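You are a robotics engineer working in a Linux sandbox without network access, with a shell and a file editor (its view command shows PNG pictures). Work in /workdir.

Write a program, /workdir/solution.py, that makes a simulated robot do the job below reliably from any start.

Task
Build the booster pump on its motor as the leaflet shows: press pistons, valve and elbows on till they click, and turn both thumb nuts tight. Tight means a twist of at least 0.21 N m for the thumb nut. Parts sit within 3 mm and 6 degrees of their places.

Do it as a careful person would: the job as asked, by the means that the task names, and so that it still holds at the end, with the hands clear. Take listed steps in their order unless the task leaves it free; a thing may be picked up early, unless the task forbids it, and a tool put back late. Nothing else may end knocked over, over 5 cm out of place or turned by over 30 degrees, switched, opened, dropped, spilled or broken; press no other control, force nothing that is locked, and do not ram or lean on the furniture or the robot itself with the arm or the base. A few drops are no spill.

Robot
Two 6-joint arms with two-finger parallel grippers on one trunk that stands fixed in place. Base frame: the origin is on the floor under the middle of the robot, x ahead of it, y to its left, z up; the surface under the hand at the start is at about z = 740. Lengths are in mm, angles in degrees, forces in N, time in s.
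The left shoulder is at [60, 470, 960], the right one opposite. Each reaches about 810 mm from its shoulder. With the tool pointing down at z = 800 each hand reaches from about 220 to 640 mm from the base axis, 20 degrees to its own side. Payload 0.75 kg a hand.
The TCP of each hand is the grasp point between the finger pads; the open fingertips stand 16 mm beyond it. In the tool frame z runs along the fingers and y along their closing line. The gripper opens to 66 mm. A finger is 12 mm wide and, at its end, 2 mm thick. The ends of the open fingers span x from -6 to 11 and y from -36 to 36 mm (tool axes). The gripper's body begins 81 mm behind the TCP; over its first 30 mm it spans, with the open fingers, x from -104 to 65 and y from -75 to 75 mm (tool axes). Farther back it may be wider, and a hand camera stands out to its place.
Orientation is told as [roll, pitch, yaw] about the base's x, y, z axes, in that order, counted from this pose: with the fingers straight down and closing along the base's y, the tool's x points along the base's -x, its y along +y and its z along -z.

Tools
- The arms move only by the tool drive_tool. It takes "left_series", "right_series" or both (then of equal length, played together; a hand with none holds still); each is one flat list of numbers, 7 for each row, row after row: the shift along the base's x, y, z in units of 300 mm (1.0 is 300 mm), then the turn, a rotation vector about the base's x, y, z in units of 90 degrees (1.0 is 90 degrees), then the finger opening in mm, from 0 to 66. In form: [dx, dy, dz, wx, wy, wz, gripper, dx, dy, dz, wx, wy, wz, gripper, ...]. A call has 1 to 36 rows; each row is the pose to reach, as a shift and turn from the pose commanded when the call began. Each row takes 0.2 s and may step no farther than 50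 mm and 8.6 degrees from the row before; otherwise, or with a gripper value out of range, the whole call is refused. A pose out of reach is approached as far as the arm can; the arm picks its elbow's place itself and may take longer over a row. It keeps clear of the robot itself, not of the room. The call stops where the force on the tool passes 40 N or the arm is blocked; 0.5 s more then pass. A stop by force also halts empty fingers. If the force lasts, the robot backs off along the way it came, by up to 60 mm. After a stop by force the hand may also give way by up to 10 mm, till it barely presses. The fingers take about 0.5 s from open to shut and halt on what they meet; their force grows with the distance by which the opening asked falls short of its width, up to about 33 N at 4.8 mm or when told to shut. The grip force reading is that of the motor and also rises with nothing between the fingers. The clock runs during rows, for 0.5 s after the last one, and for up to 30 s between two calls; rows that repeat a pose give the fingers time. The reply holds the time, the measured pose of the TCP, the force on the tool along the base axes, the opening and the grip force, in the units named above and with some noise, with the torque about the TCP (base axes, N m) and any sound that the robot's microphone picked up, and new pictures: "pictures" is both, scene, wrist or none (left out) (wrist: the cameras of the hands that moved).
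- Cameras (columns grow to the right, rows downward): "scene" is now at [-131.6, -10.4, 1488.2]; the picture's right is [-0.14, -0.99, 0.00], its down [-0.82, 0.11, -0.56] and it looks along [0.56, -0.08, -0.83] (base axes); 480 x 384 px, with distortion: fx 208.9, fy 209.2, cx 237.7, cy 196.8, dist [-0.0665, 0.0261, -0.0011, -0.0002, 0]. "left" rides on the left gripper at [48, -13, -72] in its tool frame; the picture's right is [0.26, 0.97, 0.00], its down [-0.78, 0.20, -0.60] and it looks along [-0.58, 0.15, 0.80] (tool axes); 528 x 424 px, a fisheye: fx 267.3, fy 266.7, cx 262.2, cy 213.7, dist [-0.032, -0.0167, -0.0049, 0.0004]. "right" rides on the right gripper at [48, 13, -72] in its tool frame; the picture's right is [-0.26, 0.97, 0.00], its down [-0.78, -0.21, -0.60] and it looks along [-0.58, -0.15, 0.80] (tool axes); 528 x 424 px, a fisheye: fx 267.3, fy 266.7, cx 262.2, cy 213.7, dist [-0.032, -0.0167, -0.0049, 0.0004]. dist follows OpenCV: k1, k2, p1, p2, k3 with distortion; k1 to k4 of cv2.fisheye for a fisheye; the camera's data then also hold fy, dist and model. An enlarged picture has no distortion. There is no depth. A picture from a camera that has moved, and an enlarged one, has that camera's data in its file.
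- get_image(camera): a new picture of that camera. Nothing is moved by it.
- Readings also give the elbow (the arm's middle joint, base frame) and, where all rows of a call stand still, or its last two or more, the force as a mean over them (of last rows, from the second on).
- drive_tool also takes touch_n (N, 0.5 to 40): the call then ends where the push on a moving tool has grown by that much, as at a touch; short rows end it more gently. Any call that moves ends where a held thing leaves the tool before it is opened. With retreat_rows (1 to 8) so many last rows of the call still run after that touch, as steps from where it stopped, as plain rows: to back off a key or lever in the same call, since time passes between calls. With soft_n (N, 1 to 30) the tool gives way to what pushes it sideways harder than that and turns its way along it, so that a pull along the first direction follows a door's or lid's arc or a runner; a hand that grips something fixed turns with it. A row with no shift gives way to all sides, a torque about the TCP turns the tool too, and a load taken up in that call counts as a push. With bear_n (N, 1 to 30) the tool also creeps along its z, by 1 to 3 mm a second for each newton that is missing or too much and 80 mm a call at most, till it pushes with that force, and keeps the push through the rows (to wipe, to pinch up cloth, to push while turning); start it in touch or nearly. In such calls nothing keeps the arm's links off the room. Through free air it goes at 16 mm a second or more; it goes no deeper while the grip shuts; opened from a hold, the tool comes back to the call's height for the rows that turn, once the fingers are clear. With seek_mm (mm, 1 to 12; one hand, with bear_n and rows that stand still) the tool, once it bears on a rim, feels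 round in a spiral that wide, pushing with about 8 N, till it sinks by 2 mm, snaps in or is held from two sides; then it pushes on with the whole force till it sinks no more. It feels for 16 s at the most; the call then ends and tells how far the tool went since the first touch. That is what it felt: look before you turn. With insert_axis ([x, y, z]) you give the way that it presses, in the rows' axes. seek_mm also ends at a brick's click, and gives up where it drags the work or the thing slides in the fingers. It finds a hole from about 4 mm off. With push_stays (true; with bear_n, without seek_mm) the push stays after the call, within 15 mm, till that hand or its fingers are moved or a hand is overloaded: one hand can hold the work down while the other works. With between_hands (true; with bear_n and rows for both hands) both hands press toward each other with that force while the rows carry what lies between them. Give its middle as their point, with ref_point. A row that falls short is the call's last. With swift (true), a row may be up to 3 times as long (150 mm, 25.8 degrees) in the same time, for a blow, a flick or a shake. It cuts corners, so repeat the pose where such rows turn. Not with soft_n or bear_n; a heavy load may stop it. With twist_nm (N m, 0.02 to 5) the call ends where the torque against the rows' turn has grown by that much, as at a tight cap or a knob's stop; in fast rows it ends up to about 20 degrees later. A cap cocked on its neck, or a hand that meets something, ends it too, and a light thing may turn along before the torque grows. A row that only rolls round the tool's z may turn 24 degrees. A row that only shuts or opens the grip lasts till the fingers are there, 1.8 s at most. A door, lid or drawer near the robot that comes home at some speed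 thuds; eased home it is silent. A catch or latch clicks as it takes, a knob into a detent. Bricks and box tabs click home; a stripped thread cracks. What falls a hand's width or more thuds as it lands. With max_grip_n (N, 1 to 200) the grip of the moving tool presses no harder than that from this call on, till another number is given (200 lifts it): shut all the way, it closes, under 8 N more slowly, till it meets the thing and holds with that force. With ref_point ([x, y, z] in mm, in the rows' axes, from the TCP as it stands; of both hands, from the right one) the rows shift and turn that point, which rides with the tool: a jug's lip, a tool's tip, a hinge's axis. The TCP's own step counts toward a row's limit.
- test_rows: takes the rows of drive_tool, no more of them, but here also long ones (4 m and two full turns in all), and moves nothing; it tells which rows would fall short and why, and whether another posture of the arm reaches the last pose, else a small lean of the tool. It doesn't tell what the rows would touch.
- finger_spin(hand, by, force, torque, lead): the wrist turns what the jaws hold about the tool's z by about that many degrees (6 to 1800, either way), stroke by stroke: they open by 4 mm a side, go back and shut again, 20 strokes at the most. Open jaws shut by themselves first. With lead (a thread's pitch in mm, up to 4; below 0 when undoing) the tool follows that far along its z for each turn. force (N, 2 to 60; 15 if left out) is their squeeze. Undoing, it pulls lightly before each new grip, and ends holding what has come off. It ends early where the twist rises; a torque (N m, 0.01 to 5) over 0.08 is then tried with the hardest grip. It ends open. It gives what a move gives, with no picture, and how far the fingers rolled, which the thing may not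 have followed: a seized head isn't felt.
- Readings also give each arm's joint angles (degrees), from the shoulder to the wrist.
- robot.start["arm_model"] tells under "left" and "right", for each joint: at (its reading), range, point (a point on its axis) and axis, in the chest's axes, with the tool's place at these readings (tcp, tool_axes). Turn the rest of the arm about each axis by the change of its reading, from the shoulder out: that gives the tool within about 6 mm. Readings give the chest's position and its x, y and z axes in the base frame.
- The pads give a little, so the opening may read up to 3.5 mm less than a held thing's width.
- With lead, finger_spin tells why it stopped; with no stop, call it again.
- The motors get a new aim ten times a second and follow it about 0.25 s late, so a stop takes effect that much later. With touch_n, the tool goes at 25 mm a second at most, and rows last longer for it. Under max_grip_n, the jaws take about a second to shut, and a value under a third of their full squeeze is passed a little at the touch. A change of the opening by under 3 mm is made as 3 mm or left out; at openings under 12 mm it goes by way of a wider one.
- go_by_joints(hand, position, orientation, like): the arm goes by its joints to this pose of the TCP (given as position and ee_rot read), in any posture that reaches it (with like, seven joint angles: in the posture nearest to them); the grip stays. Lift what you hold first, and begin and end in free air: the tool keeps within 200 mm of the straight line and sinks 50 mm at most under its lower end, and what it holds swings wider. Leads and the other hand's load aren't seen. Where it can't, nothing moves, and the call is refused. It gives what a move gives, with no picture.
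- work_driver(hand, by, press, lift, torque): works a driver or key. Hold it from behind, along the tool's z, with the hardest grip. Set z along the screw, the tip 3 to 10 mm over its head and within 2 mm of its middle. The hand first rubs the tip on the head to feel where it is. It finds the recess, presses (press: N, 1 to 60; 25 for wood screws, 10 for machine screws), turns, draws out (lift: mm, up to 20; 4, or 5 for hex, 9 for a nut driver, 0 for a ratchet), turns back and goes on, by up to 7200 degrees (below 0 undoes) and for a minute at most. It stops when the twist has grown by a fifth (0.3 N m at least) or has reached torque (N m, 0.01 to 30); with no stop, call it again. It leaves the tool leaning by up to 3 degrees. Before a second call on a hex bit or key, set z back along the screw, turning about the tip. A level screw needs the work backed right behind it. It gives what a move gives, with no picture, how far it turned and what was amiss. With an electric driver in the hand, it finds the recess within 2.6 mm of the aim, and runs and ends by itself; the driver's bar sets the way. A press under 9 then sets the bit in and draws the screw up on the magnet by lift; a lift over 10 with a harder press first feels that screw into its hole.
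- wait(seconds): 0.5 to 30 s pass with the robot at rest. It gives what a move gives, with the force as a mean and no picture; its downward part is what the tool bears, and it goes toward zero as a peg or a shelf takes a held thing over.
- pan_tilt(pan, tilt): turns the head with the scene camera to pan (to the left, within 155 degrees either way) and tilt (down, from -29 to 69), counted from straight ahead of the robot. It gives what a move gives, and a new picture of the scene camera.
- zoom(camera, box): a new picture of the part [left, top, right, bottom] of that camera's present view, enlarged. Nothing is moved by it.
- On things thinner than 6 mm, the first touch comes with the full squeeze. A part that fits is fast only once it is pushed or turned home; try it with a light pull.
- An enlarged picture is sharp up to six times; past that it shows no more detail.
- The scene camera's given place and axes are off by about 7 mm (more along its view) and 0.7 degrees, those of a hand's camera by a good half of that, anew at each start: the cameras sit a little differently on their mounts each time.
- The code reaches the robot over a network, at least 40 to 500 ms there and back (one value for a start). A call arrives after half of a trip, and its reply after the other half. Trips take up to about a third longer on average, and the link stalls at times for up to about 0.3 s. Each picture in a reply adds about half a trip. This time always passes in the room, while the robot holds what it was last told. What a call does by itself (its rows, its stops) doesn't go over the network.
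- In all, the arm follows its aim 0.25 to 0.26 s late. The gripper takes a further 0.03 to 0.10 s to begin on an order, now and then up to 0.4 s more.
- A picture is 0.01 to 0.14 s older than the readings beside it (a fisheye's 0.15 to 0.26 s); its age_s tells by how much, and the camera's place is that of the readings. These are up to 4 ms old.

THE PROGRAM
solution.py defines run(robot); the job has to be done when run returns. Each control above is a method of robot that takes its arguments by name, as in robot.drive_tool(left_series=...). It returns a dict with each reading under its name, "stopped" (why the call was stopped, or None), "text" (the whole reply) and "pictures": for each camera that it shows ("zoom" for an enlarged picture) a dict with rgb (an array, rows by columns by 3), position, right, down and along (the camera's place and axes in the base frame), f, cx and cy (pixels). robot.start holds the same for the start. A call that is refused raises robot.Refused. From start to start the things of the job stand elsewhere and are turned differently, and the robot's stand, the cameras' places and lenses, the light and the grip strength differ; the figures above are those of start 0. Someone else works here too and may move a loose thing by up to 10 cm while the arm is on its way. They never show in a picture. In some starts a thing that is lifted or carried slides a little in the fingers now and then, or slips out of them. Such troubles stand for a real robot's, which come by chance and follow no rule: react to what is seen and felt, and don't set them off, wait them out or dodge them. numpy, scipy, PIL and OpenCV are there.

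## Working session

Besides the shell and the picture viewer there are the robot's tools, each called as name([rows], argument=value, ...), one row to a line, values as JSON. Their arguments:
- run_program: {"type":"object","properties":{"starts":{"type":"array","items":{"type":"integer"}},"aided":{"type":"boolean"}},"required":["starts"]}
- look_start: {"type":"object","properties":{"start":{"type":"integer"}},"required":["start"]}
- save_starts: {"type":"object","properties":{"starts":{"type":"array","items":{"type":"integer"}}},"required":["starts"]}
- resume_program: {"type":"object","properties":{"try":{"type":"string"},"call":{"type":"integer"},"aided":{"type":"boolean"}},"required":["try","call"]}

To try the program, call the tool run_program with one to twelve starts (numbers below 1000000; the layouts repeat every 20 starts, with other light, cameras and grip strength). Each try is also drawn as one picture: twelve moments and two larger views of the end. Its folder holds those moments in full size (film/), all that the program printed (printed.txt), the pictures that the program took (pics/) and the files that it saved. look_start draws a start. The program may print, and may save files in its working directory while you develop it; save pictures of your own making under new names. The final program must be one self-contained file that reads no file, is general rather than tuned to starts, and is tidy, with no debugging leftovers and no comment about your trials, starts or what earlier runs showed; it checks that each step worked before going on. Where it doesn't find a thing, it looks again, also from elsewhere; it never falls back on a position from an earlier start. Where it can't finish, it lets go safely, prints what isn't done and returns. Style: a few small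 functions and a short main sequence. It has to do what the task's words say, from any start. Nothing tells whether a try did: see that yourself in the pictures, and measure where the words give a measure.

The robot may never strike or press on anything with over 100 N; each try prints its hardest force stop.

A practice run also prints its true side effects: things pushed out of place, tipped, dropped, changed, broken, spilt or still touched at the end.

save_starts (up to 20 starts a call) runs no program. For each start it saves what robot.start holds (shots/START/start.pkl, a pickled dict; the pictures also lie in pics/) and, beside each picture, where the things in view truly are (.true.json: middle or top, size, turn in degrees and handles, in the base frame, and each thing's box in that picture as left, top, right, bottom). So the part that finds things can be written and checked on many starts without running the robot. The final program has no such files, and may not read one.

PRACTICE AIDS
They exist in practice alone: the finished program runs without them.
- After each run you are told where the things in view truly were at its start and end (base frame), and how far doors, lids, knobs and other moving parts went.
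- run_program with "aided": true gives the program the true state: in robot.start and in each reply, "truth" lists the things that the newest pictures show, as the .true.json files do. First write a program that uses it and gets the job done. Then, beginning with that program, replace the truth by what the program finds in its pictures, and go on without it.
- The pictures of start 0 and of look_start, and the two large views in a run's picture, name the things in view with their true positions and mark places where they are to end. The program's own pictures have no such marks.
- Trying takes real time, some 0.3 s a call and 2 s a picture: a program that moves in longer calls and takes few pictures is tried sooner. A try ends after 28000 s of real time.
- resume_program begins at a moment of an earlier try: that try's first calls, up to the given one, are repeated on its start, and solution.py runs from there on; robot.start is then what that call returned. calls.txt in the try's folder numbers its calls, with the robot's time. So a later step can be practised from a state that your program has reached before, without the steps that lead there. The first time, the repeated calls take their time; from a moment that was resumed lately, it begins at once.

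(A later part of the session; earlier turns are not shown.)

```bash
cd /workdir; cat src/f_robot.py src/h_plan.py
```

```text
# ---------------------------------------------------------------- cameras and arms

class Camera(Frame):
    def __init__(self, rig, name, parent, local, doubt):
        super().__init__(rig.belief, parent, local, doubt)
        self.rig, self.name, lens = rig, name, rig.robot.start["pictures"][name]
        self.size = np.array(lens["rgb"].shape[1::-1])
        self.matrix = np.array([[lens["f"], 0, lens["cx"]], [0, lens["fy"], lens["cy"]], [0, 0, 1]])
        self.dist, self.fisheye = np.array(lens["dist"], float), lens["model"] == "fisheye"

    def frame_around(self, points):
        """The corners of the part of the plain picture that shows some points."""
        ahead = moved(inv(self.T), points)[None]
        ahead[..., 2] = np.maximum(ahead[..., 2], 10)
        project = cv2.fisheye.projectPoints if self.fisheye else cv2.projectPoints
        uv = project(ahead, np.zeros(3), np.zeros(3), self.matrix, self.dist)[0].reshape(-1, 2)
        return np.clip(uv.min(0), 0, self.size), np.clip(uv.max(0), 0, self.size)

    def zoom(self, middle, size):
        corner = np.clip(middle - size / 2, 0, self.size - size)
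        tile = self.rig.call("zoom", camera=self.name, box=np.r_[corner, corner + size].tolist())["pictures"]["zoom"]
        for arm in self.rig.arms:
            if arm.camera is self:
                arm.stands_at(camera_pose(tile) @ inv(arm.mount))
        return tile

    def picture(self, points, border=10):
        low, high = self.frame_around(points)
        tile = self.zoom((low + high) / 2, np.full(2, np.clip((high - low).max() + 2 * border, 90, 400)))
        return Picture(tile["rgb"], tile["f"], tile["cx"], tile["cy"])

    def panorama(self, points):
        low, high = self.frame_around(points)
        size = self.size / 4.8
        counts = np.maximum(np.ceil((high - low) / (.92 * size)), 1).astype(int)
        return stitched([self.zoom(low + (high - low) * (np.array(cell) + .5) / counts, size) for cell in np.ndindex(*counts)])


class Arm:
    """An arm and its hand. Each joint trails its command by a lead, and by its play against the way it last went."""
    PLAY = np.array([.09, .4, .2, .12, .16, .12])
    NO_STEP = np.array([.03, .04, .06, .1, .08, .25])
    EASE = np.array([.12, .2, .12, .5, .5, 1])
    STIFFNESS = np.array([5, 5.5, 6, 2, 2.7, 1])

    def __init__(self, rig, side):
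        start = rig.robot.start
        self.rig, self.side = rig, side
        self.linkage = Linkage(np.add(start["arm_model"][side]["point"][1], start["chest position"]).round())
        self.joints = Joints(rig.belief, self.linkage)
        self.wrist = Flex(rig.belief, self.joints)
        self.fingers = Fingers(rig.belief, self.wrist)
        self.mount = inv(self.read_pose(start)) @ camera_pose(start["pictures"][side])
        self.camera = Camera(rig, side, self.wrist, self.mount, spread(3, .45))
        self.take(start)
        self.command = self.aim = self.joints.read
        self.lead = self.way = np.zeros(6)
        self.opening, self.held, self.width = 66, None, 0

    def read_pose(self, reply):
        turn = Rotation.from_euler("xyz", reply[self.side + "_ee_rot"], degrees=True)
        return pose(turn.as_matrix(), reply[self.side + "_position"]) @ DOWN

    def stands_at(self, T):
        before, self.joints.read = self.joints.read, self.linkage.inverse(T)
        self.wrist.fade(.5 + 4 * norm(self.joints.read - before))

    def take(self, reply):
        self.stands_at(self.read_pose(reply))
        self.force, self.twist = np.array(reply[self.side + "_ft_force"]), reply[self.side + "_torque"][2]
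        self.fingers.opening = reply[self.side + "_opening"]

    def joints_for(self, frame, T):
        """The readings at which a frame that rides on the hand is at T."""
        return self.linkage.inverse(T @ inv(frame.T) @ self.joints.T) - self.joints.offsets

    def send(self, aims, **options):
        """Commands some joint positions in turn; tells whether the call ran through."""
        steps = [self.command]
        for aim in np.clip(aims, LOWEST - 3, HIGHEST + 3):
            steps += self.linkage.steps(steps[-1], aim)
        for first in range(1, len(steps), 24):
            origin, poses = self.linkage.forward(self.command), [self.linkage.forward(q) for q in steps[first:first + 24]]
            rows = [[*(T - origin)[:3, 3] / 300, *untwist(T @ inv(origin))[3:] / 90, self.opening] for T in poses]
            reply = self.rig.call("drive_tool", **{self.side + "_series": np.ravel(rows).tolist()}, **options)
            self.command = steps[first:first + 24][-1]
            if reply["stopped"] or "out of reach" in reply["text"]:
                self.command = self.aim = self.joints.read
                if self.held and "left the tool" in reply["text"]:
                    self.lose_hold()
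                return False
        return True

    def squashes(self, part):
        return self.held is part and part.kind.soft and self.fingers.opening < self.width - 3.6

    def lose_hold(self):
        part, self.held = self.held, None
        self.rig.lose(part, "slipped out of the fingers")

    def follow(self, path, free=True, **options):
        """Goes through some joint readings. In free air it learns the lead anew."""
        aims = []
        for joints in path:
            moving = abs(joints - self.aim) > self.NO_STEP
            self.way, self.aim = np.where(moving, np.sign(joints - self.aim), self.way), np.where(moving, joints, self.aim)
            aims.append(joints + self.lead + self.way * self.PLAY)
        done = self.send(aims, **options)
        if done and free:
            self.learn_lead()
        return done

    def learn_lead(self):
        self.aim, self.lead = self.joints.read, self.command - self.joints.read - self.way * self.PLAY

    def trim_lead(self):
        """Keeps of the lead what shifts the fingertips; the rest is the slack of a stretched arm, and does not last."""
        J = (carried(TIP) @ self.linkage.jacobian(self.joints.read))[:3]
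        self.lead = np.linalg.pinv(J) @ J @ self.lead

    def line_to(self, frame, T, speed=20):
        """The joint readings along a straight line of a frame that rides on the hand; it slows toward the end."""
        here = frame.T
        change = untwist(inv(here) @ T)
        length = max(norm(change[:3]), 4 * norm(change[3:]))
        shares = 1 - np.linspace(1, 0, int(1.5 * length / speed) + 2 + (length > 6))[1:] ** 1.5
        return [self.joints_for(frame, here @ twist(share * change)) for share in shares]

    def swing_to(self, frame, T, floor):
        """Like line_to, but by the joints. The shoulder keeps the frame over the height that floor gives for each place."""
        start, goal, here = self.joints.read, self.joints_for(frame, T), frame.T
        on_hand, path = (inv(self.joints.T) @ here)[:, 3], []
        count = int(max(norm((T - here)[:3, 3]) / 22, abs(goal - start).max() / 5)) + 3
        for share in (1 - np.cos(np.linspace(0, np.pi, count + 1)[1:])) / 2:
            joints = start + share * (goal - start)
            there = (self.linkage.forward(joints + self.joints.offsets) @ on_hand)[:3]
            lowest = max(floor(there), min(here[2, 3], T[2, 3]))
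            joints[1] -= np.degrees(max(lowest - there[2], 0) / norm((there - self.linkage.shoulder)[:2]))
            path.append(joints)
        return path

    def move(self, path):
        if not self.follow(path):
            raise Trouble(f"the {self.side} arm was stopped")

    def go(self, frame, T):
        self.move(self.line_to(frame, T))

    def nudge(self, frame, T, height=1.):
        """A small step of an upright frame toward T, most of it by the light joints; height is how little that counts."""
        here = frame.T
        J = carried(inv(self.joints.T) @ here @ pose(here[:3, :3].T, 0)) @ self.linkage.jacobian(self.joints.read + self.joints.offsets)
        off = np.r_[(T - here)[:3, 3], untwist(T @ inv(here))[3:]]
        J, off = (np.divide(a.T, (.3, .3, height, 1.2, 1.2, .6)).T for a in (J, off))
        self.move([self.joints.read + solve(J.T @ J + np.diag(self.EASE ** -2), J.T @ off)])

    def settle(self, frame, T, within, tries=4):
        """Corrects till a frame that rides on the hand is at T; its height counts less."""
        for _ in range(tries):
            aside = (frame.T - T)[:3, 3]
            if max(norm(aside[:2]) / within, abs(aside[2]) / (.6 + within), norm(untwist(inv(T) @ frame.T)[3:]) / 1.5) < 1:
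                return
            self.nudge(frame, T, .6)

    def bear(self, rest, load):
        """A step toward pressing straight down with a load."""
        J = self.joints.T[:3, :3] @ self.linkage.jacobian(self.joints.read)[:3]
        self.send([self.command + np.degrees(J.T @ (self.force - rest.force - [0, 0, load])) / 1000 / self.STIFFNESS])

    def rest(self):
        """The readings in free air, to compare with later."""
        return Rest(self.force, self.lead)

    def load(self, rest):
        return (self.force - rest.force)[2]

    def relax(self, rest):
        self.aim, self.lead, self.way = self.joints.read, rest.lead, np.zeros(6)
        self.follow([self.aim], free=False)

    def grip(self, opening, force=200):
        self.opening = opening
        self.send([self.command] * 2, max_grip_n=force)


Rest = collections.namedtuple("Rest", "force lead")


def within_limits(joints):
    return ((joints > LOWEST) & (joints < HIGHEST)).all()


# ---------------------------------------------------------------- planning

LEANS, RIGHTING_LEANS = np.arange(0, 47, 5.), np.arange(-60, 151, 5.)
HANDOVER_COST = 6
DECK_EDGE = np.linspace((197, -600, 820), (197, 600, 820), 150)


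def joints_at(arm, T):
    return arm.linkage.inverse(T @ inv(TIP)) - arm.joints.offsets


def strain(arm, T):
    """How awkward a pose of the fingertips is for fine work; infinite where the arm is all but stretched."""
    joints = joints_at(arm, T)
    _, _, elbow, roll, bend, spin = joints
    if not within_limits(joints) or elbow < 33:
        return np.inf
    return (roll / 70) ** 2 + (spin / 130) ** 2 + (max(52 - elbow, 0) / 10) ** 2 + (max(30 - bend, 0) / 10) ** 2


def floor(rig, place):
    """The least height at which to travel over a place."""
    tops = [part.T[2, 3] + part.kind.height for part in rig.mounted()]
    return np.interp(norm(place[:2] - rig.motor.T[:2, 3]), (135, 230), (max([FLANGE_Z + STUD_TIP, *tops]) + 20, TABLE_Z + 62))


def clearance(T, opening, points):
    """How near the gripper comes to some points or its body to the table, with its fingertips at T."""
    solids, near = gripper(opening), moved(inv(T), points)
    body = min(moved(T, solid.skin)[:, 2].min() for solid in PALM) - TABLE_Z - TRAY_DEPTH - 8
    near = near[norm(near - [0, 0, -70], axis=1) < 165]
    return min([body] + [solid.distance(near).min() for solid in solids if len(near)])


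def obstacles(rig, part):
    return np.vstack([DECK_EDGE] + [moved(other.T, other.kind.skin) for other in rig.parts if other is not part])


def raised(T, rise):
    """A pose of the fingertips drawn back upward, square to their closing line."""
    return at(*rise * ([0, 0, 1] - T[2, 1] * T[:3, 1])) @ T


def cost(arm, T, rise, opening, points):
    """How badly the fingertips come down to T, with care over the last rise mm."""
    if abs(T[2, 1]) > .55 or T[2, 2] > -.2:
        return np.inf
    poses = T, raised(T, rise)
    total = max(strain(arm, each) for each in poses)
    if total == np.inf or joints_at(arm, at(z=max(floor(arm.rig, T[:3, 3]) - T[2, 3], rise) + 10) @ T)[2] < 22:
        return np.inf
    room = min(clearance(each, opening, points) for each in poses)
    misses = sum(norm((T - miss)[:3, 3]) < 8 and abs(T[:3, 1] @ miss[:3, 1]) > .9 for miss in arm.rig.missed)
    return np.inf if room < .3 else total + 6 / room + (6 * T[2, 1]) ** 2 + 5 * misses


def grip_pose(lean, depth):
    """The fingertips' pose in a hold's frame, with their lowest corner at depth and their pads across its axis."""
    if lean > 65:
        return at(z=depth) @ leaning(0, lean) @ at(z=3)
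    rim = np.vstack([np.linspace(FINGER[i], FINGER[j], 100) for i, j in ((4, 0), (0, 1), (1, 5))])
    rim = moved(leaning(0, lean), rim)
    ahead = rim[rim[:, 2] <= rim[:, 2].min() + 3.5, 0]
    return at(-(ahead.min() + ahead.max()) / 2, 0, depth - rim[:, 2].min()) @ leaning(0, lean)


def best_turn(arm, kind, T, grip, rise, opening, points):
    """The cost and the pose of the easiest of a part's like poses."""
    return least((cost(arm, T @ at(yaw=yaw) @ grip, rise, opening, points), T @ at(yaw=yaw))
                 for yaw in np.arange(0, 359, kind.period or 15))


def lies_flat(part):
    """Whether a part is too thin to be held unless the fingertips touch what it lies on."""
    return part.kind.grip_z < 0 and part.strayed


def free_places(rig, part, attitudes, count):
    """Some poses on the bare mat in which a part has room, well within reach of both arms."""
    taken, kind = KDTree(np.vstack([rig.clutter, obstacles(rig, part)[:, :2]])), part.kind
    spots, places = grid(rig.motor.T[:2, 3], 225, 15), []
    far = np.max([norm(spots - arm.linkage.shoulder[:2], axis=1) for arm in rig.arms], 0)
    for turn in (at(yaw=yaw) @ attitude for attitude in attitudes for yaw in kind.headings(attitude, 30)):
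        room = taken.query(spots[:, None] + moved(turn, kind.skin[::1 + len(kind.skin) // 60])[:, :2])[0].min(1)
        merit = np.where((room > 9) & (spots[:, 0] > DECK_EDGE[0, 0] + 120), 4 * np.minimum(room, 25) - far, -np.inf)
        for _ in range(count):
            if merit.max() > -np.inf:
                places.append(at(*spots[merit.argmax()], TABLE_Z) @ turn)
                merit[norm(spots - spots[merit.argmax()], axis=1) < 50] = -np.inf
    return places


Grip = collections.namedtuple("Grip", "cost arm T width")


def plan_route(rig, part, goal, entry):
    """The grip to pick a part with and, where one grip will not do, a place to put it down on the way."""
    kind, points, upright = part.kind, obstacles(rig, part), is_upright(part.T)
    grips = [Grip(hold.cost + min(abs(lean) / 30, 2) ** 2, arm, hold.frame @ grip_pose(lean, 0 if lies_flat(part) else kind.grip_z),
                  hold.width) for lean in (LEANS if upright else RIGHTING_LEANS) for hold in kind.holds for arm in rig.arms]

    def costs(T, rise, wider):
        return np.array([best_turn(grip.arm, kind, T, grip.T, rise, ajar(grip.width) + wider, points)[0] for grip in grips])

    own, picking = np.array([grip.cost for grip in grips]), costs(part.T, 40, 5)
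    onward = direct = own + costs(goal, entry + 10, 0)
    attitudes = [attitude for attitude in kind.attitudes if tilt_of(attitude) < (1 if upright else 150)]
    places = free_places(rig, part, attitudes, 2) if min(picking + direct) > HANDOVER_COST + 8 else []
    resting = np.array([costs(place, 30, 3) for place in places] + [np.full(len(grips), np.inf)])
    for _ in range(4):
        by_way = own + resting + HANDOVER_COST + (resting + onward).min(1, keepdims=True)
        onward = np.minimum(direct, by_way.min(0))
    best = np.argmin(picking + onward)
    if picking[best] + onward[best] == np.inf:
        raise Trouble(f"there is no way to grip the {kind.name}")
    grip = grips[best]
    turned = best_turn(grip.arm, kind, part.T, grip.T, 40, ajar(grip.width) + 5, points)[1]
    return grip._replace(T=inv(part.T) @ turned @ grip.T), None if onward[best] == direct[best] else places[by_way[:, best].argmin()]


def travel(rig, arm, frame, T, opening=66):
    """Brings a frame that rides on the hand to T, over the parts and round or over the motor; opening is for an empty hand."""
    for _ in range(2):
        short = floor(rig, frame.T[:3, 3]) - frame.T[2, 3]
        if short > 7:
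            arm.go(frame, at(z=short) @ frame.T)
    if not arm.held:
        arm.opening = opening
    over = at(z=max(floor(rig, T[:3, 3]) - T[2, 3], 0)) @ T
    arm.move(arm.swing_to(frame, over, functools.partial(floor, rig)))
    if over[2, 3] > T[2, 3]:
        arm.go(frame, T)


def viewpoint(arm, target, turn, leans, distances):
    """A pose of the fingertips from which the hand's camera looks past them at a point."""
    mount = arm.camera.seen_from(arm.fingers)[0]
    poses = [at(*target) @ leaning(arm.linkage.heading(target) + turn, lean) @ at(*-moved(mount, [0, -.28 * far, .96 * far]))
             for far, lean in itertools.product(distances, leans)]
    return least((max(strain(arm, T), 5) + max(floor(arm.rig, T[:3, 3]) - 15 - T[2, 3], 0), T) for T in poses)[1]


def stand_at(rig, arm, T):
    if norm((T - arm.fingers.T)[:3, 3]) > 35:
        travel(rig, arm, arm.fingers, T)


def park(rig, arm):
    stand_at(rig, arm, at(380, arm.linkage.shoulder[1], 990) @ leaning(0, 10))


def view_from(rig, arm, *sight):
    """Brings one hand to a viewpoint, with the other out of its way."""
    park(rig, rig.other(arm))
    travel(rig, arm, arm.fingers, viewpoint(arm, *sight))


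def watch(rig, arm, turn=0):
    """Puts a hand where its camera sees the top of the pump from the side."""
    stand_at(rig, arm, viewpoint(arm, moved(rig.motor.T, [0, 0, 45]), turn, (38, 45, 52), (320, 360, 400, 450)))
```

```bash
cd /workdir; cat src/i_skills.py src/j_nuts.py src/z_main.py
```

```text
# ---------------------------------------------------------------- picking and putting down

def lowest_corner(T):
    """How high the lower corner of the fingertips is with them at T."""
    return moved(T, FINGER[:2])[:, 2].min()


def pick(rig, part, grip):
    kind, arm, fingers, camera, T = part.kind, grip.arm, grip.arm.fingers, grip.arm.camera, grip.T
    depth = moved(part.T, kind.skin)[:, 2].max() - lowest_corner(part.T @ T)
    travel(rig, arm, fingers, raised(part.T @ T, 50 + depth / 2), min(ajar(grip.width) + 5, 66))
    if not rig.look(camera, part, spread((1, 1, 0), (0, 0, 4)), spread((4, 4, 1), (0, 0, 6))):
        rig.lose(part, "is not where it was")
    if kind.period < 90:
        T = at(yaw=yaw_of(inv(part.T) @ fingers.T @ inv(T))) @ T
    arm.go(fingers, raised(part.T @ T, depth + 12))
    tips = moved(fingers.T, corners_of((0, 0, -6), (6, arm.opening / 2 + 3, 6)))
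    picture = camera.picture(np.vstack([rig.around(camera, part), tips]))
    if not rig.locate(picture, camera, part):
        rig.lose(part, "is not where it was")
    rig.locate(picture, camera, fingers)
    arm.settle(fingers, raised(part.T @ T, depth + 6), 2, 3)
    rig.missed.append(part.T @ T)
    close_on(arm, part, part.T @ T, grip.width)
    rig.missed.pop()
    part.ride_on(fingers)
    part.loosen(spread(.8, 1.5))
    arm.held, arm.width, part.strayed = part, grip.width, True
    arm.go(part, at(z=45) @ part.T)


def close_on(arm, part, T, width):
    """Goes down to a grip and shuts the fingers; for a flat part they first touch down beside it."""
    fingers, flat = arm.fingers, lies_flat(part)
    arm.go(fingers, raised(T, 1 + 4 * flat))
    arm.settle(fingers, raised(T, 3 * flat), 1)
    rest = arm.rest()
    if flat:
        slide(arm, fingers, T, -1.5, rest)
        arm.bear(rest, 6)
    arm.grip(0)
    if flat:
        arm.relax(rest)
    if not max(.3 * width if part.kind.soft else width - 4.5, 2.5) < fingers.opening < width + 2.5:
        raise Trouble(f"the {part.kind.name} is not between the fingers")


def slide(arm, frame, goal, end, rest):
    """Lowers a frame that rides on the hand to the height end over its goal, or till it meets something."""
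    height = (frame.T - goal)[2, 3]
    while (frame.T - goal)[2, 3] > end + .5 and height > end - 6 and arm.load(rest) < 6:
        height -= np.clip(((frame.T - goal)[2, 3] - end) / 2, 3, 10)
        if not arm.follow(arm.line_to(frame, at(z=height) @ goal), free=False):
            return


def lowest(part, attitude=np.eye(4)):
    """How far above its support a held part has to be let go for the fingertips to stay clear."""
    return max(0, 1 - lowest_corner(attitude @ inv(part.local)))


def let_go(arm, opening):
    arm.grip(opening)
    arm.held = None
    arm.go(arm.fingers, at(z=30) @ arm.fingers.T)


def check_hold(rig, arm, part):
    """Sees how a part sits in the fingers, where it may have slid; tells whether that is known."""
    if arm.fingers.opening < 2.5:
        arm.lose_hold()
    return arm.squashes(part) or rig.look(arm.camera, part, spread(1, 2), spread(4, 9))


def put_down(rig, arm, part, places):
    """Sets a held part on the mat at the easiest of some places, upright if it can."""
    check_hold(rig, arm, part)
    points, kind = obstacles(rig, part), part.kind
    turns = [best_turn(arm, kind, place, inv(part.local), 30, ajar(arm.width), points) for place in places]
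    total, T = least(((total + tilt_of(T), T) for total, T in turns), (np.inf, None))
    if total == np.inf:
        raise Trouble(f"there is no place to put the {kind.name} down")
    travel(rig, arm, part, at(z=30) @ T)
    arm.settle(part, at(z=18) @ T, 2)
    rest, end = arm.rest(), lowest(part, at(z=-TABLE_Z) @ T)
    slide(arm, part, T, end - 1, rest)
    arm.relax(rest)
    if (part.T - T)[2, 3] > end + 10:
        raise Trouble(f"the {kind.name} does not reach the mat")
    part.put(None, at(*(part.T - T)[:2, 3]) @ T, spread((2, 2, .7), (.2, .2, 3)))
    let_go(arm, min(ajar(arm.width) + 5, 66))


def fetch(rig, part, goal, entry):
    """Gets a part into a hand that can bring it to its goal, if need be by way of the mat; gives that arm."""
    for arm in rig.arms:
        if arm.held is part:
            return arm
    for _ in range(5):
        grip, place = plan_route(rig, part, goal, entry)
        arm, away = grip.arm, (part.T - rig.motor.T)[:2, 3]
        crossing = place is not None or norm(away) < 200 or (arm is rig.left) == (away[1] < 0)
        (park if crossing else watch)(rig, rig.other(arm))
        pick(rig, part, grip)
        if place is None:
            return arm
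        put_down(rig, arm, part, [place])
    raise Trouble(f"no hand can bring the {part.kind.name} to the pump")


# ---------------------------------------------------------------- fitting parts

def measure(rig, arm, part, support, goal):
    """Looks with both hands at a part and at its place; gives the cameras that saw the part, with their pictures."""
    points = np.vstack([moved(part.T, part.kind.skin), moved(goal, part.kind.skin)])
    points = corners_of((points.min(0) + points.max(0)) / 2, np.ptp(points, axis=0) / 2)
    pictures = [(each.camera, each.camera.picture(points, 15)) for each in (arm, rig.other(arm))]
    things = [part] * (not arm.squashes(part)) + [support] + [rig.motor] * (support is not rig.motor)
    return [(camera, picture) for camera, picture in pictures if [rig.locate(picture, camera, thing) for thing in things][0]]


def check_motor(rig, arm):
    """Looks where the motor is, if need be from more than one side."""
    for turn, shifts in ((0, (.15, 5, 15)), (-25, (15,)), (25, (15,))):
        watch(rig, arm, turn)
        if rig.look(arm.camera, rig.motor, *(spread((shift, shift, 0), (0, 0, .5 * shift)) for shift in shifts)):
            return
    raise Trouble("the motor is not where it was")


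def enter(arm, part, goal, entry, depth):
    """Lowers a held part lightly, centred over its goal, to a depth under entry; gives the last readings in free air."""
    blocked, before, rest = 0, 0, arm.rest()
    for _ in range(16):
        *aside, height = (part.T - goal)[:3, 3]
        if entry + 1.5 < height < before - 1:
            rest = arm.rest()
        blocked, before = blocked + (arm.load(rest) > 4.5), height
        if height < entry - depth or blocked > 2:
            break
        sink = max(height - entry - 2, 2.5 if norm(aside) < .7 or height < entry else .3)
        arm.nudge(part, at(z=height - min(sink, .7 * (6 - arm.load(rest)))) @ goal, .5)
    return rest


def is_guided(rig, arm, part, support, goal, entry):
    """Whether a held part has got onto what guides it. A plate may have met one stud and tipped in the fingers."""
    if (part.T - goal)[2, 3] > entry - 2.5:
        return False
    if part.kind.is_plate:
        part.loosen(spread(.5, 3))
        measure(rig, arm, part, support, part.T)
    return moved(inv(goal) @ part.T, [[x * part.kind.is_plate, 0, 0] for x in STUDS])[:, 2].max() < entry - 2


def bring_over(rig, arm, part, support, seat, entry):
    """Carries a held part over its seat; gives that of the seat's like poses which suits the arm best."""
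    check_hold(rig, arm, part)
    total, T = best_turn(arm, part.kind, support.T @ seat, inv(part.local), entry + 10, ajar(arm.width), obstacles(rig, part))
    if total == np.inf:
        raise Trouble(f"the {part.kind.name} sits too far askew in the fingers")
    turned = inv(support.T) @ T
    travel(rig, arm, part, at(z=max(entry + 26, floor(rig, T[:3, 3]) - T[2, 3])) @ T)
    check_motor(rig, rig.other(arm))
    arm.go(part, at(z=entry + 26) @ support.T @ turned)
    return turned


def line_up(rig, arm, part, support, seat, entry):
    """Brings a held part close over the studs or the peg that will guide it, looking on the way."""
    part.loosen(spread(.8, 1.8))
    for height in (15, 7):
        over = at(z=entry + height) @ support.T @ seat
        arm.go(part, over)
        arm.settle(part, over, 2.5)
        if not (measure(rig, arm, part, support, at(z=-height - part.kind.height) @ over) or check_hold(rig, arm, part)):
            raise Trouble(f"the {part.kind.name} is not to be seen in the fingers")


def press(arm, rest, most, done):
    """Presses straight down, harder and harder, till done."""
    for load in (*range(6, most, 4), most, most):
        if done():
            break
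        arm.bear(rest, load)


def put_on(rig, arm, part, support, seat, entry):
    """Seats a held part and lets it go; tells whether it was felt to go home.

    A rubber plate catches on the studs where a hand holds it against them, so it is left to slide down by itself.
    """
    kind, turned = part.kind, bring_over(rig, arm, part, support, seat, entry)

    def gap():
        return (part.T - support.T @ turned)[2, 3] - lowest(part)

    for aside in [(0, 0)] * 2 + list(1.2 * compass(90)):
        line_up(rig, arm, part, support, turned, entry)
        rest = enter(arm, part, at(*aside) @ support.T @ turned, entry, 5.5 if kind.is_plate else 2.5)
        guided = is_guided(rig, arm, part, support, support.T @ turned, entry)
        if guided and not (kind.is_plate and kind.soft):
            slide(arm, part, support.T @ turned, lowest(part), rest)
            press(arm, rest, 14 if kind.is_plate else 30, lambda: rig.clicked if kind.clicks else gap() < 1)
        arm.relax(rest)
        if guided and (kind.is_plate or gap() < 6):
            felt = rig.clicked if kind.clicks else gap() < 2
            part.put(support, seat, spread(1, 1))
            let_go(arm, ajar(arm.width))
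            return felt
    raise Trouble(f"the {kind.name} does not go on")


def height_over_seat(rig, arm, part, support, seat, about):
    """Looks how far a part on the pump lies above its seat, given a guess; None if it is not seen there."""
    tilt = 1 + about // 4
    part.put(support, seat @ at(z=about), spread((.8, .8, max(2.5, .6 * about)), (tilt, tilt, 3 if part.kind.period > 90 else 8)))
    seen = measure(rig, arm, part, support, part.T)
    if part.kind.is_plate:
        seen = [camera for camera, picture in seen
                if picture.painted(part.kind.paint, part.seen_from(camera)[0], rig.hiders(camera, part)) > .25]
    height = (part.local - seat)[2, 3]
    return height if seen and height > -3 else None


def push_home(rig, part):
    """Presses on a part that sits too high with the shut fingertips; gives the arm that did it."""
    top, points = moved(part.T, [0, 25 * part.kind.is_plate, part.kind.height]), obstacles(rig, part)
    poses = [(arm, lean, at(*top, arm.linkage.heading(top) + turn) @ grip_pose(lean, 0))
             for arm, lean, turn in itertools.product(rig.arms, LEANS, range(-60, 61, 20))]
    _, arm, T = least((cost(arm, T, 20, 0, points) + (lean / 15) ** 2, arm, T) for arm, lean, T in poses)
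    watch(rig, rig.other(arm))
    travel(rig, arm, arm.fingers, at(z=25) @ T, 0)
    arm.settle(arm.fingers, at(z=14) @ T, 2)
    arm.settle(arm.fingers, at(z=6) @ T, .8)
    rest = arm.rest()
    slide(arm, arm.fingers, T, -2, rest)
    press(arm, rest, 34, lambda: rig.clicked)
    arm.relax(rest)
    arm.go(arm.fingers, at(z=30) @ arm.fingers.T)
    arm.grip(66)
    return arm


def check_seat(rig, arm, part, support, seat, entry, felt):
    """Makes sure that a part is on its seat, and presses it home if it is not."""
    for pushes in range(4):
        for about in (1, 1) if felt else (1, 1, entry / 2):
            height = height_over_seat(rig, arm, part, support, seat, about)
            if height is not None:
                break
            watch(rig, arm)
        if height is None and not felt:
            rig.lose(part, "is not on the pump")
        if height is None or (rig.clicked or pushes and height < 1 if part.kind.clicks else height < 1.8):
            part.expect(support, seat @ at(yaw=yaw_of(inv(seat) @ part.local)), spread((.6, .6, .15), (.1, .1, 99)))
            return
        arm = push_home(rig, part)
    raise Trouble(f"the {part.kind.name} does not go home")


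def mount(rig, part, support, seat, entry):
    """Fits a part, going on from wherever it is. One that got lost over its seat is first looked for there."""
    if part.parent is support or part in rig.lost and norm((part.T - support.T @ seat)[:2, 3]) < 25:
        check_motor(rig, rig.left)
        watch(rig, rig.right)
        if part in rig.lost and any(height_over_seat(rig, rig.right, part, support, seat, about) is not None for about in (1, entry / 2)):
            rig.regain(part)
        if part in rig.parts:
            return check_seat(rig, rig.right, part, support, seat, entry, False)
        part.ride_on(None)
    if part in rig.lost:
        recover(rig, part)
    arm, rig.clicked = fetch(rig, part, support.T @ seat, entry), False
    check_seat(rig, arm, part, support, seat, entry, put_on(rig, arm, part, support, seat, entry))
# ---------------------------------------------------------------- turning the nuts

NUT_SEAT, THREAD, PITCH = 58, 6.6, 1
NUT_OPEN, NUT_GRIP_Z, OVER_NUT, LIGHT_GRIP = 42, 5.5, 11, 6
DRAGGING, TIGHT = .1, .38


def sweep(rig, arm, nut, lean):
    """The longest clockwise run of headings over which the fingers can hold a nut."""
    grip, points, low = grip_pose(lean, NUT_GRIP_Z), obstacles(rig, nut), moved(rig.motor.T, [*nut.local[:2, 3], NUT_SEAT])
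    headings = arm.linkage.heading(low) + np.arange(150, -151, -7.5)
    runs = itertools.groupby(headings, lambda heading: cost(arm, at(*low, heading) @ grip, THREAD, NUT_OPEN, points) < 9)
    return max((list(run) for free, run in runs if free), key=len, default=[])


def check_nut(rig, arm, nut):
    """Looks where a nut is now; the motor may have shifted under it."""
    nut.loosen(spread((0, 0, .3), (0, 0, 8)))
    for shift in (.3, 3):
        rig.motor.loosen(spread((shift, shift, 0), (0, 0, .7 * shift)))
        picture = arm.camera.picture(moved(nut.T, corners_of((0, 0, 0), (24, 24, 14))))
        if rig.locate(picture, arm.camera, nut):
            rig.locate(picture, arm.camera, next(part for part in rig.parts if part.kind is HEAD))
            return
    raise Trouble("the thumb nut is not where it was")


def plan_turning(rig, nut):
    """The arm, its grip and the headings of a stroke: long strokes count, and a small lean."""
    sweeps = [(arm, lean, sweep(rig, arm, nut, lean)) for arm, lean in itertools.product(rig.arms, np.arange(0, 56, 5))]
    _, arm, lean, headings = least((lean / 3.5 - min(len(run), 28) - 99 * (len(run) > 8), arm, lean, run) for arm, lean, run in sweeps)
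    if len(headings) < 5:
        raise Trouble("no hand has room to turn the thumb nut")
    return arm, grip_pose(lean, NUT_GRIP_Z), np.array(headings)


def around_nut(nut, grip, heading, rise=0):
    return at(*nut.T[:3, 3] + [0, 0, rise], heading) @ grip


def arc(arm, nut, grip, headings, rise):
    return [arm.joints_for(arm.fingers, around_nut(nut, grip, heading, rise)) for heading in headings]


def nearly_down(nut):
    return nut.local[2, 3] < NUT_SEAT + 2.5


def reach_for(rig, arm, nut, grip, heading):
    """Looks at a nut from just above it, and brings the open fingers down round it."""
    check_nut(rig, arm, nut)
    arm.settle(arm.fingers, around_nut(nut, grip, heading, OVER_NUT), 3)
    arm.go(arm.fingers, around_nut(nut, grip, heading, 2))
    arm.settle(arm.fingers, around_nut(nut, grip, heading), 1.5, 3)


def turn_lightly(arm, nut, grip, headings):
    """One stroke with a grip that slips once the nut is down, keeping level with it; tells whether it began to drag."""
    arm.grip(0, LIGHT_GRIP)
    arm.trim_lead()
    rise = -1
    for stations in np.array_split(headings[1:], 1 + len(headings) // (5 if nearly_down(nut) else 9)):
        if not arm.follow(arc(arm, nut, grip, stations, rise), free=False):
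            return False
        *aside, height = (arm.fingers.T - around_nut(nut, grip, stations[-1]))[:3, 3]
        if nearly_down(nut) and (arm.twist > DRAGGING or norm(aside) > 6):
            return True
        rise -= np.clip(.8 * height, -2.5, 2.5)
    return False


def turn_firmly(arm, nut, grip, headings):
    """A short stroke with the full grip, in smaller steps as the twist grows; tells whether the nut got tight."""
    arm.grip(0)
    arm.trim_lead()
    heading, end = headings[0], max(headings[-1], headings[0] - 100)
    while heading > end:
        heading -= 3 if arm.twist > 1.5 * DRAGGING else 7
        if not arm.follow(arc(arm, nut, grip, [heading], -.5), free=False):
            return False
        if arm.twist > TIGHT:
            return True
    return False


def turn_back(arm, nut, grip, headings):
    """Opens the fingers and goes back above the nut to the beginning of a stroke."""
    arm.grip(NUT_OPEN)
    turned = max((headings[0] - yaw_of(arm.fingers.T @ inv(grip)) + 30) % 360 - 30, 0)
    nut.local = nut.local @ at(z=-min(.8 * PITCH * turned / 360, nut.local[2, 3] - NUT_SEAT))
    arm.go(arm.fingers, at(z=OVER_NUT) @ arm.fingers.T)
    arm.trim_lead()
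    arm.move(arc(arm, nut, grip, headings[headings >= headings[0] - turned][::-1], OVER_NUT))


def tighten(rig, nut):
    """Runs a nut down lightly till it drags or sinks no more, then turns it on firmly till it is tight."""
    check_motor(rig, rig.left)
    arm, grip, headings = plan_turning(rig, nut)
    park(rig, rig.other(arm))
    travel(rig, arm, arm.fingers, around_nut(nut, grip, headings[0], 22), NUT_OPEN)
    turns, heights, firm = np.ptp(headings) / 360, [], False
    for _ in range(int(2 * THREAD / PITCH / turns) + 12):
        reach_for(rig, arm, nut, grip, headings[0])
        heights.append(nut.local[2, 3])
        lately = heights[:-int(np.ceil(1 / turns))][-1:]
        firm = firm and nearly_down(nut) or any(height - heights[-1] < .3 * PITCH for height in lately)
        if not firm:
            firm = turn_lightly(arm, nut, grip, headings)
        elif turn_firmly(arm, nut, grip, headings):
            let_go(arm, NUT_OPEN)
            if nearly_down(nut):
                return
            raise Trouble("the thumb nut jams before it is down")
        turn_back(arm, nut, grip, headings)
    raise Trouble("the thumb nut does not get tight")
# ---------------------------------------------------------------- the job

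def leaflet(facing):
    """The steps: a part's kind, what it goes on, its seat there, and how far above that it is first guided."""
    return [(BEARING, MOTOR, at(), 10.7), (WOBBLE, MOTOR, at(z=4), 8), (HOUSING, MOTOR, at(), STUD_TIP),
            (DIAPHRAGM, MOTOR, at(z=20), STUD_TIP - 20), *((PISTON, DIAPHRAGM, at(x, y, 3), 6) for x, y in PEGS),
            (VALVE_PLATE, MOTOR, at(z=23), STUD_TIP - 23), (VALVE, VALVE_PLATE, at(z=15), 6),
            (GASKET, MOTOR, at(z=38), STUD_TIP - 38), (HEAD, MOTOR, at(z=40), STUD_TIP - 40),
            *((NUT, MOTOR, at(x, 0, NUT_SEAT + THREAD), STUD_TIP - NUT_SEAT - THREAD) for x in STUDS),
            *((ELBOW, HEAD, at(0, y, 24, facing), 13.3) for y in SPIGOTS)]


def get_ready(rig):
    find(rig)
    for arm in rig.arms:
        calibrate(rig, arm)


def stand_back(rig):
    """Puts down what a hand still holds, and gets both hands clear."""
    for arm in rig.arms:
        if arm.held and is_upright(arm.held.T):
            check_hold(rig, arm, arm.held)
            x, y, z = place = arm.held.T[:3, 3]
            arm.go(arm.held, at(x, y, max(z, floor(rig, place)), yaw_of(arm.held.T)))
        elif not arm.held and arm.fingers.T[2, 3] < floor(rig, arm.fingers.T[:3, 3]):
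            let_go(arm, min(arm.fingers.opening + 10, 66))
    for arm in rig.arms:
        if arm.held:
            park(rig, rig.other(arm))
            put_down(rig, arm, arm.held, free_places(rig, arm.held, arm.held.kind.attitudes, 8))
    for arm in rig.arms:
        park(rig, arm)


def persist(rig, action, *arguments):
    """Does something; after trouble it stands back and tries again. Tells whether it worked."""
    for _ in range(5):
        try:
            action(rig, *arguments)
            return True
        except Trouble as trouble:
            print(f"Trouble: {trouble}.")
            if action is not stand_back:
                persist(rig, stand_back)
    return False


def do_step(rig, kind, on, seat, entry):
    part = next(part for part in rig.parts + rig.lost if part.kind is kind and part.parent is None)
    support = next(part for part in rig.parts + rig.lost if part.kind is on)
    return persist(rig, mount, part, support, seat, entry) and (kind is not NUT or persist(rig, tighten, part))


def run(robot):
    rig = Rig(robot)
    ready = persist(rig, get_ready)
    steps = leaflet(facing=180 * (rig.label < 0))
    while ready and steps and do_step(rig, *steps[0]):
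        steps.pop(0)
    persist(rig, stand_back)
    print("Not done: " + ", ".join(kind.name for kind, *_ in steps) + "." if steps else "The pump is built.")
```

```bash
cd /workdir; cat dev/hooks.py dev/j1.py dev/t2.py dev/build.py
```

```text
# ================= dev hooks
import pickle, time, traceback, os, sys, io
np.set_printoptions(precision=2, suppress=True, linewidth=250)
CFG = dict(stop=99, resume=None, draw=True)
#CFG
_S = dict(calls=0, pic=None, n=0, clock=0, t0=time.time())
_log = open('log.txt', 'w', buffering=1)
_fits = open('fits.pkl', 'wb')
def LOG(*a): print(f"[{_S['calls']}]", *a, file=_log)
def F(v, p=1): return '(' + ' '.join(f'{x:.{p}f}' for x in np.ravel(v)) + ')'
class Rec:
    def __init__(s, robot): s.r = robot; s.start = robot.start; s.Refused = robot.Refused; s.f = open('replies.pkl', 'wb'); s.dump('start', {}, robot.start)
    def dump(s, name, kw, o):
        o2 = dict(o); o2['pictures'] = {k: {**p, 'rgb': cv2.imencode('.png', np.asarray(p['rgb']), [cv2.IMWRITE_PNG_COMPRESSION, 1])[1]} for k, p in (o.get('pictures') or {}).items()}
        pickle.dump((name, kw, o2), s.f); s.f.flush()
    def __getattr__(s, name):
        def f(**kw):
            o = getattr(s.r, name)(**kw); _S['calls'] += 1; _S['clock'] = o.get('clock', _S['clock']); s.dump(name, kw, o)
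            if o.get('truth'): _S['truth'] = o['truth']
            if o.get('stopped'): LOG('STOPPED', o['stopped'])
            for k in o:
                if any(w in k for w in ('sound', 'reach', 'heard', 'short', 'micro')): LOG('KEY', k, o[k])
            for l in o['text'].split('\n'):
                if any(w in l for w in ('click', 'thud', 'crack', 'slid', 'left the')): LOG('TEXT', l)
            return o
        return f
def wrap_(owner, name, before=None, after=None):
    g = owner if isinstance(owner, dict) else None
    if g is not None and name not in g: return
    if g is None and not hasattr(owner, name): return
    orig = g[name] if g is not None else getattr(owner, name)
    def f(*a, **k):
        b = before(*a, **k) if before else None
        r = orig(*a, **k)
        if after: after(r, b, *a, **k)
        return r
    if g is not None: g[name] = f
    else: setattr(owner, name, f)
def nm(t): return t.kind.name if hasattr(t, 'kind') else type(t).__name__
def _flush():
    if _S['pic'] is not None and CFG['draw']: cv2.imwrite(f"fit_{_S['picn']:04d}.jpg", _S['im'][..., ::-1], [cv2.IMWRITE_JPEG_QUALITY, 88])
def _overlay(pic, solids, T, others):
    if pic is not _S['pic']: _S['pic'] = pic; _S['picn'] = getattr(pic, 'number', _S['calls']); _S['im'] = pic.image.clip(0, 255).astype(np.uint8)
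    P, t = pic.outline(solids, T, others)
    if len(P):
        uv, n = pic.project(P, t, T); close = max(1, .2 * pic.f / T[2, 3]); d, g = pic.nearest_edges(uv, n, 2 * close)
        for u, ok in zip(uv, (g > 0) & (abs(d) < close)): cv2.circle(_S['im'], tuple((u * 16).astype(int).tolist()), 16, (0, 255, 0) if ok else (255, 0, 0), -1, cv2.LINE_AA, 4)
    _flush(); return len(P)
wrap_(Picture, '__init__', after=lambda r, b, s, *a, **k: setattr(s, 'number', _S['calls']))
wrap_(Picture, 'fit', after=lambda r, b, s, solids, T, cov, others=(): _S.update(fit=(r, solids, T, cov, others)))
def _loc(r, b, rig, pic, cam, thing, *a, **k):
    if 'fit' not in _S: return
    fit, solids, T, cov, others = _S.pop('fit'); n = _overlay(pic, solids, fit.T, others)
    if r and hasattr(thing, 'kind'): _P(_fits).dump((pic.number, thing.kind, fit.T, fit.share, others)); _fits.flush()
    d = untwist(inv(T) @ fit.T); d[:3] = thing.T[:3, :3] @ d[:3]
    LOG(f"  fit p{pic.number} {cam.name:5} {nm(thing):13} {'ok ' if r else 'BAD'} sh {fit.share:.2f} me {fit.merit:.2f} n {n} d", F(d), 'sd', F(np.sqrt(np.diag(cov))), f'{time.time() - b:.1f}s')
wrap_(Rig, 'locate', before=lambda *a, **k: time.time(), after=_loc)
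def _line(r, b, arm, frame, T, *a, **k): _S['aim'] = (frame, T)
wrap_(Arm, 'nudge', before=lambda arm, frame, T, *a: _line(0, 0, arm, frame, T)); wrap_(Arm, 'line_to', after=_line); wrap_(Arm, 'swing_to', after=_line)
def _send(r, b, arm, aims, **k):
    s = ''
    if _S.get('aim'):
        fr, T = _S.pop('aim'); s = f"{nm(fr)} to {F(T[:3, 3])} err {F((fr.T - T)[:3, 3])} rot {F(untwist(fr.T @ inv(T))[3:])}"
    else: s = f"tips {F(arm.fingers.T[:3, 3])}"
    LOG(f"{arm.side[0].upper()} t{_S['clock']:.0f} n{len(aims)}", s, 'F', F(arm.force), 'M', arm.twist, f'g {arm.fingers.opening}', 'q', F(arm.joints.read, 0), k or '')
wrap_(Arm, 'send', after=_send)
G = globals()
wrap_(G, 'plan_route', before=lambda *a: time.time(), after=lambda r, b, rig, part, *a, **k: LOG('plan', r[0].arm.side, nm(part), f'w{r[0].width} lean {180 - tilt_of(r[0].T):.0f} heading {yaw_of(r[0].T @ DOWN):.0f} world lean {180 - tilt_of(part.T @ r[0].T):.0f}', '' if r[1] is None else f'via {F(r[1][:3, 3], 0)} tilt {tilt_of(r[1]):.0f}', f'{time.time() - b:.0f}s'))
wrap_(G, 'height_over_seat', after=lambda r, b, rig, arm, part, support, seat, about: LOG('SEAT', nm(part), about, r if r is None else F(untwist(inv(seat) @ part.local))))
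wrap_(G, 'examine', after=lambda r, b, rig, part, spot: LOG('EXAMINE', r, nm(part), F(spot, 0), F(part.T[:3, 3]), f'tilt {tilt_of(part.T):.0f}'))
wrap_(G, 'search', after=lambda r, b, pic, cam, kind, att, level, place, extent, doubt: doubt[3] > 2 and LOG('  search', f'p{pic.number}', kind.name, f'tilt {tilt_of(att):.0f}', *(f'{s:.2f}/{f.share:.2f}{F((cam @ f.T)[:3, 3], 0)}' for s, f in sorted(r, key=lambda e: -e[0])[:2])))
wrap_(G, 'turn_lightly', after=lambda r, b, *a: r and LOG('DRAG'))
wrap_(G, 'is_guided', after=lambda r, b, rig, arm, part, support, goal, entry: LOG('GUIDED', r, nm(part), F(untwist(inv(goal) @ part.T) - [0, 0, entry, 0, 0, 0])))
wrap_(G, 'put_on', after=lambda r, b, *a: LOG('felt', r))
wrap_(G, 'check_nut', after=lambda r, b, rig, arm, nut: LOG('nut', F(nut.local[:3, 3]), F(yaw_of(nut.local) % (360 / 14)), 'motor', F(untwist(rig.motor.T))))
wrap_(G, 'turn_firmly', after=lambda r, b, arm, nut, grip, headings: LOG('FIRM', r, arm.twist))
wrap_(G, 'adopt', after=lambda r, b, rig, pic, cam, part, T: LOG('found', cam.name, nm(part), F(part.T[:3, 3], 0), F(yaw_of(part.T), 0)))
wrap_(Picture, 'painted', after=lambda r, b, s, paint, T, others=(): others and LOG('paint', f'{r:.2f}'))
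_print = print
def print(*a, **k):
    if 'file' not in k: _print(f"[{_S['calls']}] PRINT", *a, file=_log)
    _print(*a, **k)
wrap_(G, 'calibrate', after=lambda r, b, rig, arm: LOG('offsets', F(arm.joints.offsets, 2), 'label', rig.label, 'motor', F(untwist(rig.motor.T), 1)))
for _n in 'enter slide pick bring_over line_up let_go press measure put_down push_home tighten stand_back find recover'.split():
    wrap_(G, _n, before=lambda *a, _n=_n, **k: LOG('--', _n) if _n != 'travel' else None)
class _P(pickle.Pickler):
    def persistent_id(s, o):
        if isinstance(o, Rec): return 'robot'
        if isinstance(o, Kind): return 'K' + o.name
        if isinstance(o, type) and G.get(o.__name__) is o and o.__module__ == Rig.__module__: return 'C' + o.__name__
        if isinstance(o, list):
            for k in G.values():
                if isinstance(k, Kind) and k.solids is o: return 'S' + k.name
class _U(pickle.Unpickler):
    def persistent_load(s, i):
        if i == 'robot': return s.robot
        if i[0] == 'C': return G[i[1:]]
        k = next(k for k in G.values() if isinstance(k, Kind) and k.name == i[1:]); return k if i[0] == 'K' else k.solids
def checkpoint(rig, i):
    with open(f'state_{i}.pkl', 'wb') as f: _P(f).dump((rig, _S['calls']))
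    LOG(f'==== checkpoint {i} real {time.time() - _S["t0"]:.0f}s')
    for p in rig.parts:
        if p.parent is not None or p is rig.motor: LOG('     ', nm(p), F(untwist(inv(rig.motor.T) @ p.T if p is not rig.motor else p.T)))
def run(robot):
    robot = Rec(robot)
    try:
        if CFG['resume']:
            u = _U(open(f"/workdir/runs/{CFG['resume'][0]}/state_{CFG['resume'][1]}.pkl", 'rb')); u.robot = robot; rig, _S['calls'] = u.load(); first = CFG['resume'][1]
        else:
            rig = Rig(robot); first = 0
            if not persist(rig, get_ready): return
        _S['rig'] = rig
        if 'pre' in G: pre(rig)
        STEPS = leaflet(180 * (rig.label < 0))
        for i in range(min(first, len(STEPS)), len(STEPS) + 1):
            checkpoint(rig, i)
            if i >= min(CFG['stop'], len(STEPS)): break
            LOG('==== step', i, STEPS[i][0].name, f"t{_S['clock']:.0f}")
            if not do_step(rig, *STEPS[i]): print('FAILED at step', i, STEPS[i][0].name); break
        if 'extra' in G: extra(rig)
        persist(rig, stand_back)
    except Exception as e:
        LOG(traceback.format_exc()); print('EXC', repr(e)[:300])
from lib import *
def load(run):
    f=open(glob.glob(f'/workdir/runs/{run}*/replies.pkl')[0],'rb');L=[]
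    while 1:
        try: L.append(pickle.load(f))
        except EOFError: return L
def rp(o,s): return pose(Rotation.from_euler('xyz',o[s+'_ee_rot'],degrees=True).as_matrix(),o[s+'_position'])@DOWN
def series(run,side):
    L=load(run);lk=Linkage([60,470 if side=='left' else -470,960]);out=[]
    C=rp(L[0][2],side);C[:3,:3]=DOWN[:3,:3]
    for i,(n,kw,o) in enumerate(L):
        if side+'_position' not in o: continue
        rows=kw.get(side+'_series');path=[]
        if rows:
            for r in np.reshape(rows,(-1,7)):
                path.append(pose(Rotation.from_rotvec(r[3:6]*90,degrees=True).as_matrix()@C[:3,:3],C[:3,3]+r[:3]*300))
            C=path[-1]
        q=lk.inverse(rp(o,side));J=lk.jacobian(q);R=lk.forward(q)[:3,:3]
        tau=np.degrees((R@J[:3]).T@o[side+'_ft_force'])/1000+(R@J[3:]).T@o[side+'_torque']
        out.append(dict(i=i,t=o['clock'],q=q,c=lk.inverse(C),n=len(path),tau=tau,name=n))
    return out
if __name__=='__main__':
    S=series('009',sys.argv[1])
    for a,b in zip(S,S[1:]):
        if int(sys.argv[2])<=b['i']<=int(sys.argv[3]):
            print(b['i'],f"{b['t']-a['t']:.1f} n{b['n']}",' | '.join(f"{b['c'][j]-a['c'][j]:5.2f} {b['q'][j]-a['q'][j]:5.2f} {b['c'][j]-b['q'][j]:5.2f} {b['tau'][j]:5.1f}" for j in (0,1,2,4)))
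def zoompic(L,i):
    p=L[i][2]['pictures']['zoom'];return Picture(cv2.imdecode(p['rgb'],1),p['f'],p['cx'],p['cy'])
class _UU(pickle.Unpickler):
    def find_class(s,m,n): return globals()[n] if n in globals() and m not in('numpy','collections') and not m.startswith('numpy') else super().find_class(m,n)
    def persistent_load(s,i):
        if i=='robot': return None
        if i[0]=='C': return globals()[i[1:]]
        k=next(k for k in KINDS if k.name==i[1:]);return k if i[0]=='K' else k.solids
def loadfits(run):
    f=open(glob.glob(f'/workdir/runs/{run}*/fits.pkl')[0],'rb');L=[]
    while 1:
        try: L.append(_UU(f).load())
        except EOFError: return L
def state(run,i): return _UU(open(glob.glob(f'/workdir/runs/{run}*/state_{i}.pkl')[0],'rb')).load()[0]
from j1 import *
def pano(L,first):
    tiles=[];i=first
    while L[i][0]!='zoom' or L[i][1]['camera']!='scene': i+=1
    while L[i][0]=='zoom' and L[i][1]['camera']=='scene':
        p=dict(L[i][2]['pictures']['zoom']);p['rgb']=cv2.imdecode(p['rgb'],1);tiles.append(p);i+=1
    return stitched(tiles)
if __name__=='__main__':
  for run,cp,first in (('040_start66',10,474),('040_start79',2,148),('040_start63',4,190),('040_start72',1,68),('037_start29',14,1012)):
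    L=load(run)
    try: rig=state(run,cp);pic=pano(L,first)
    except Exception as e: print(run,e);continue
    print(run)
    for k in KINDS:
        s=''
        for score,fit in search(pic,rig.scene.T,k,*BENCH)[:7]:
            if score<.22: continue
            T=rig.scene.T@fit.T;mid=pic.pixels(moved(fit.T,[0,0,k.height/2]))
            d,p=least((norm(pic.pixels(moved(inv(rig.scene.T)@p.T,[0,0,p.kind.height/2]))-mid)*fit.T[2,3]/pic.f,p) for p in rig.parts)
            s+=f' {score:.2f}:{"SAME" if p.kind is k else p.kind.name[:7]}@{d:.0f}'
        print(f'  {k.name:14}',s)
"""python3 dev/build.py final | dev [cfg python] [extra file]"""
import glob,sys
s=''.join(open(f).read().rstrip('\n')+'\n\n\n' for f in sorted(glob.glob('/workdir/src/*.py'))).rstrip('\n')+'\n'
if sys.argv[1]=='dev':
    s+=open('/workdir/dev/hooks.py').read().replace('#CFG','CFG.update(%s)'%(sys.argv[2] if len(sys.argv)>2 else ''))
    for f in sys.argv[3:]: s+=open(f).read()
compile(s,'solution.py','exec');open('/workdir/solution.py','w').write(s)
```

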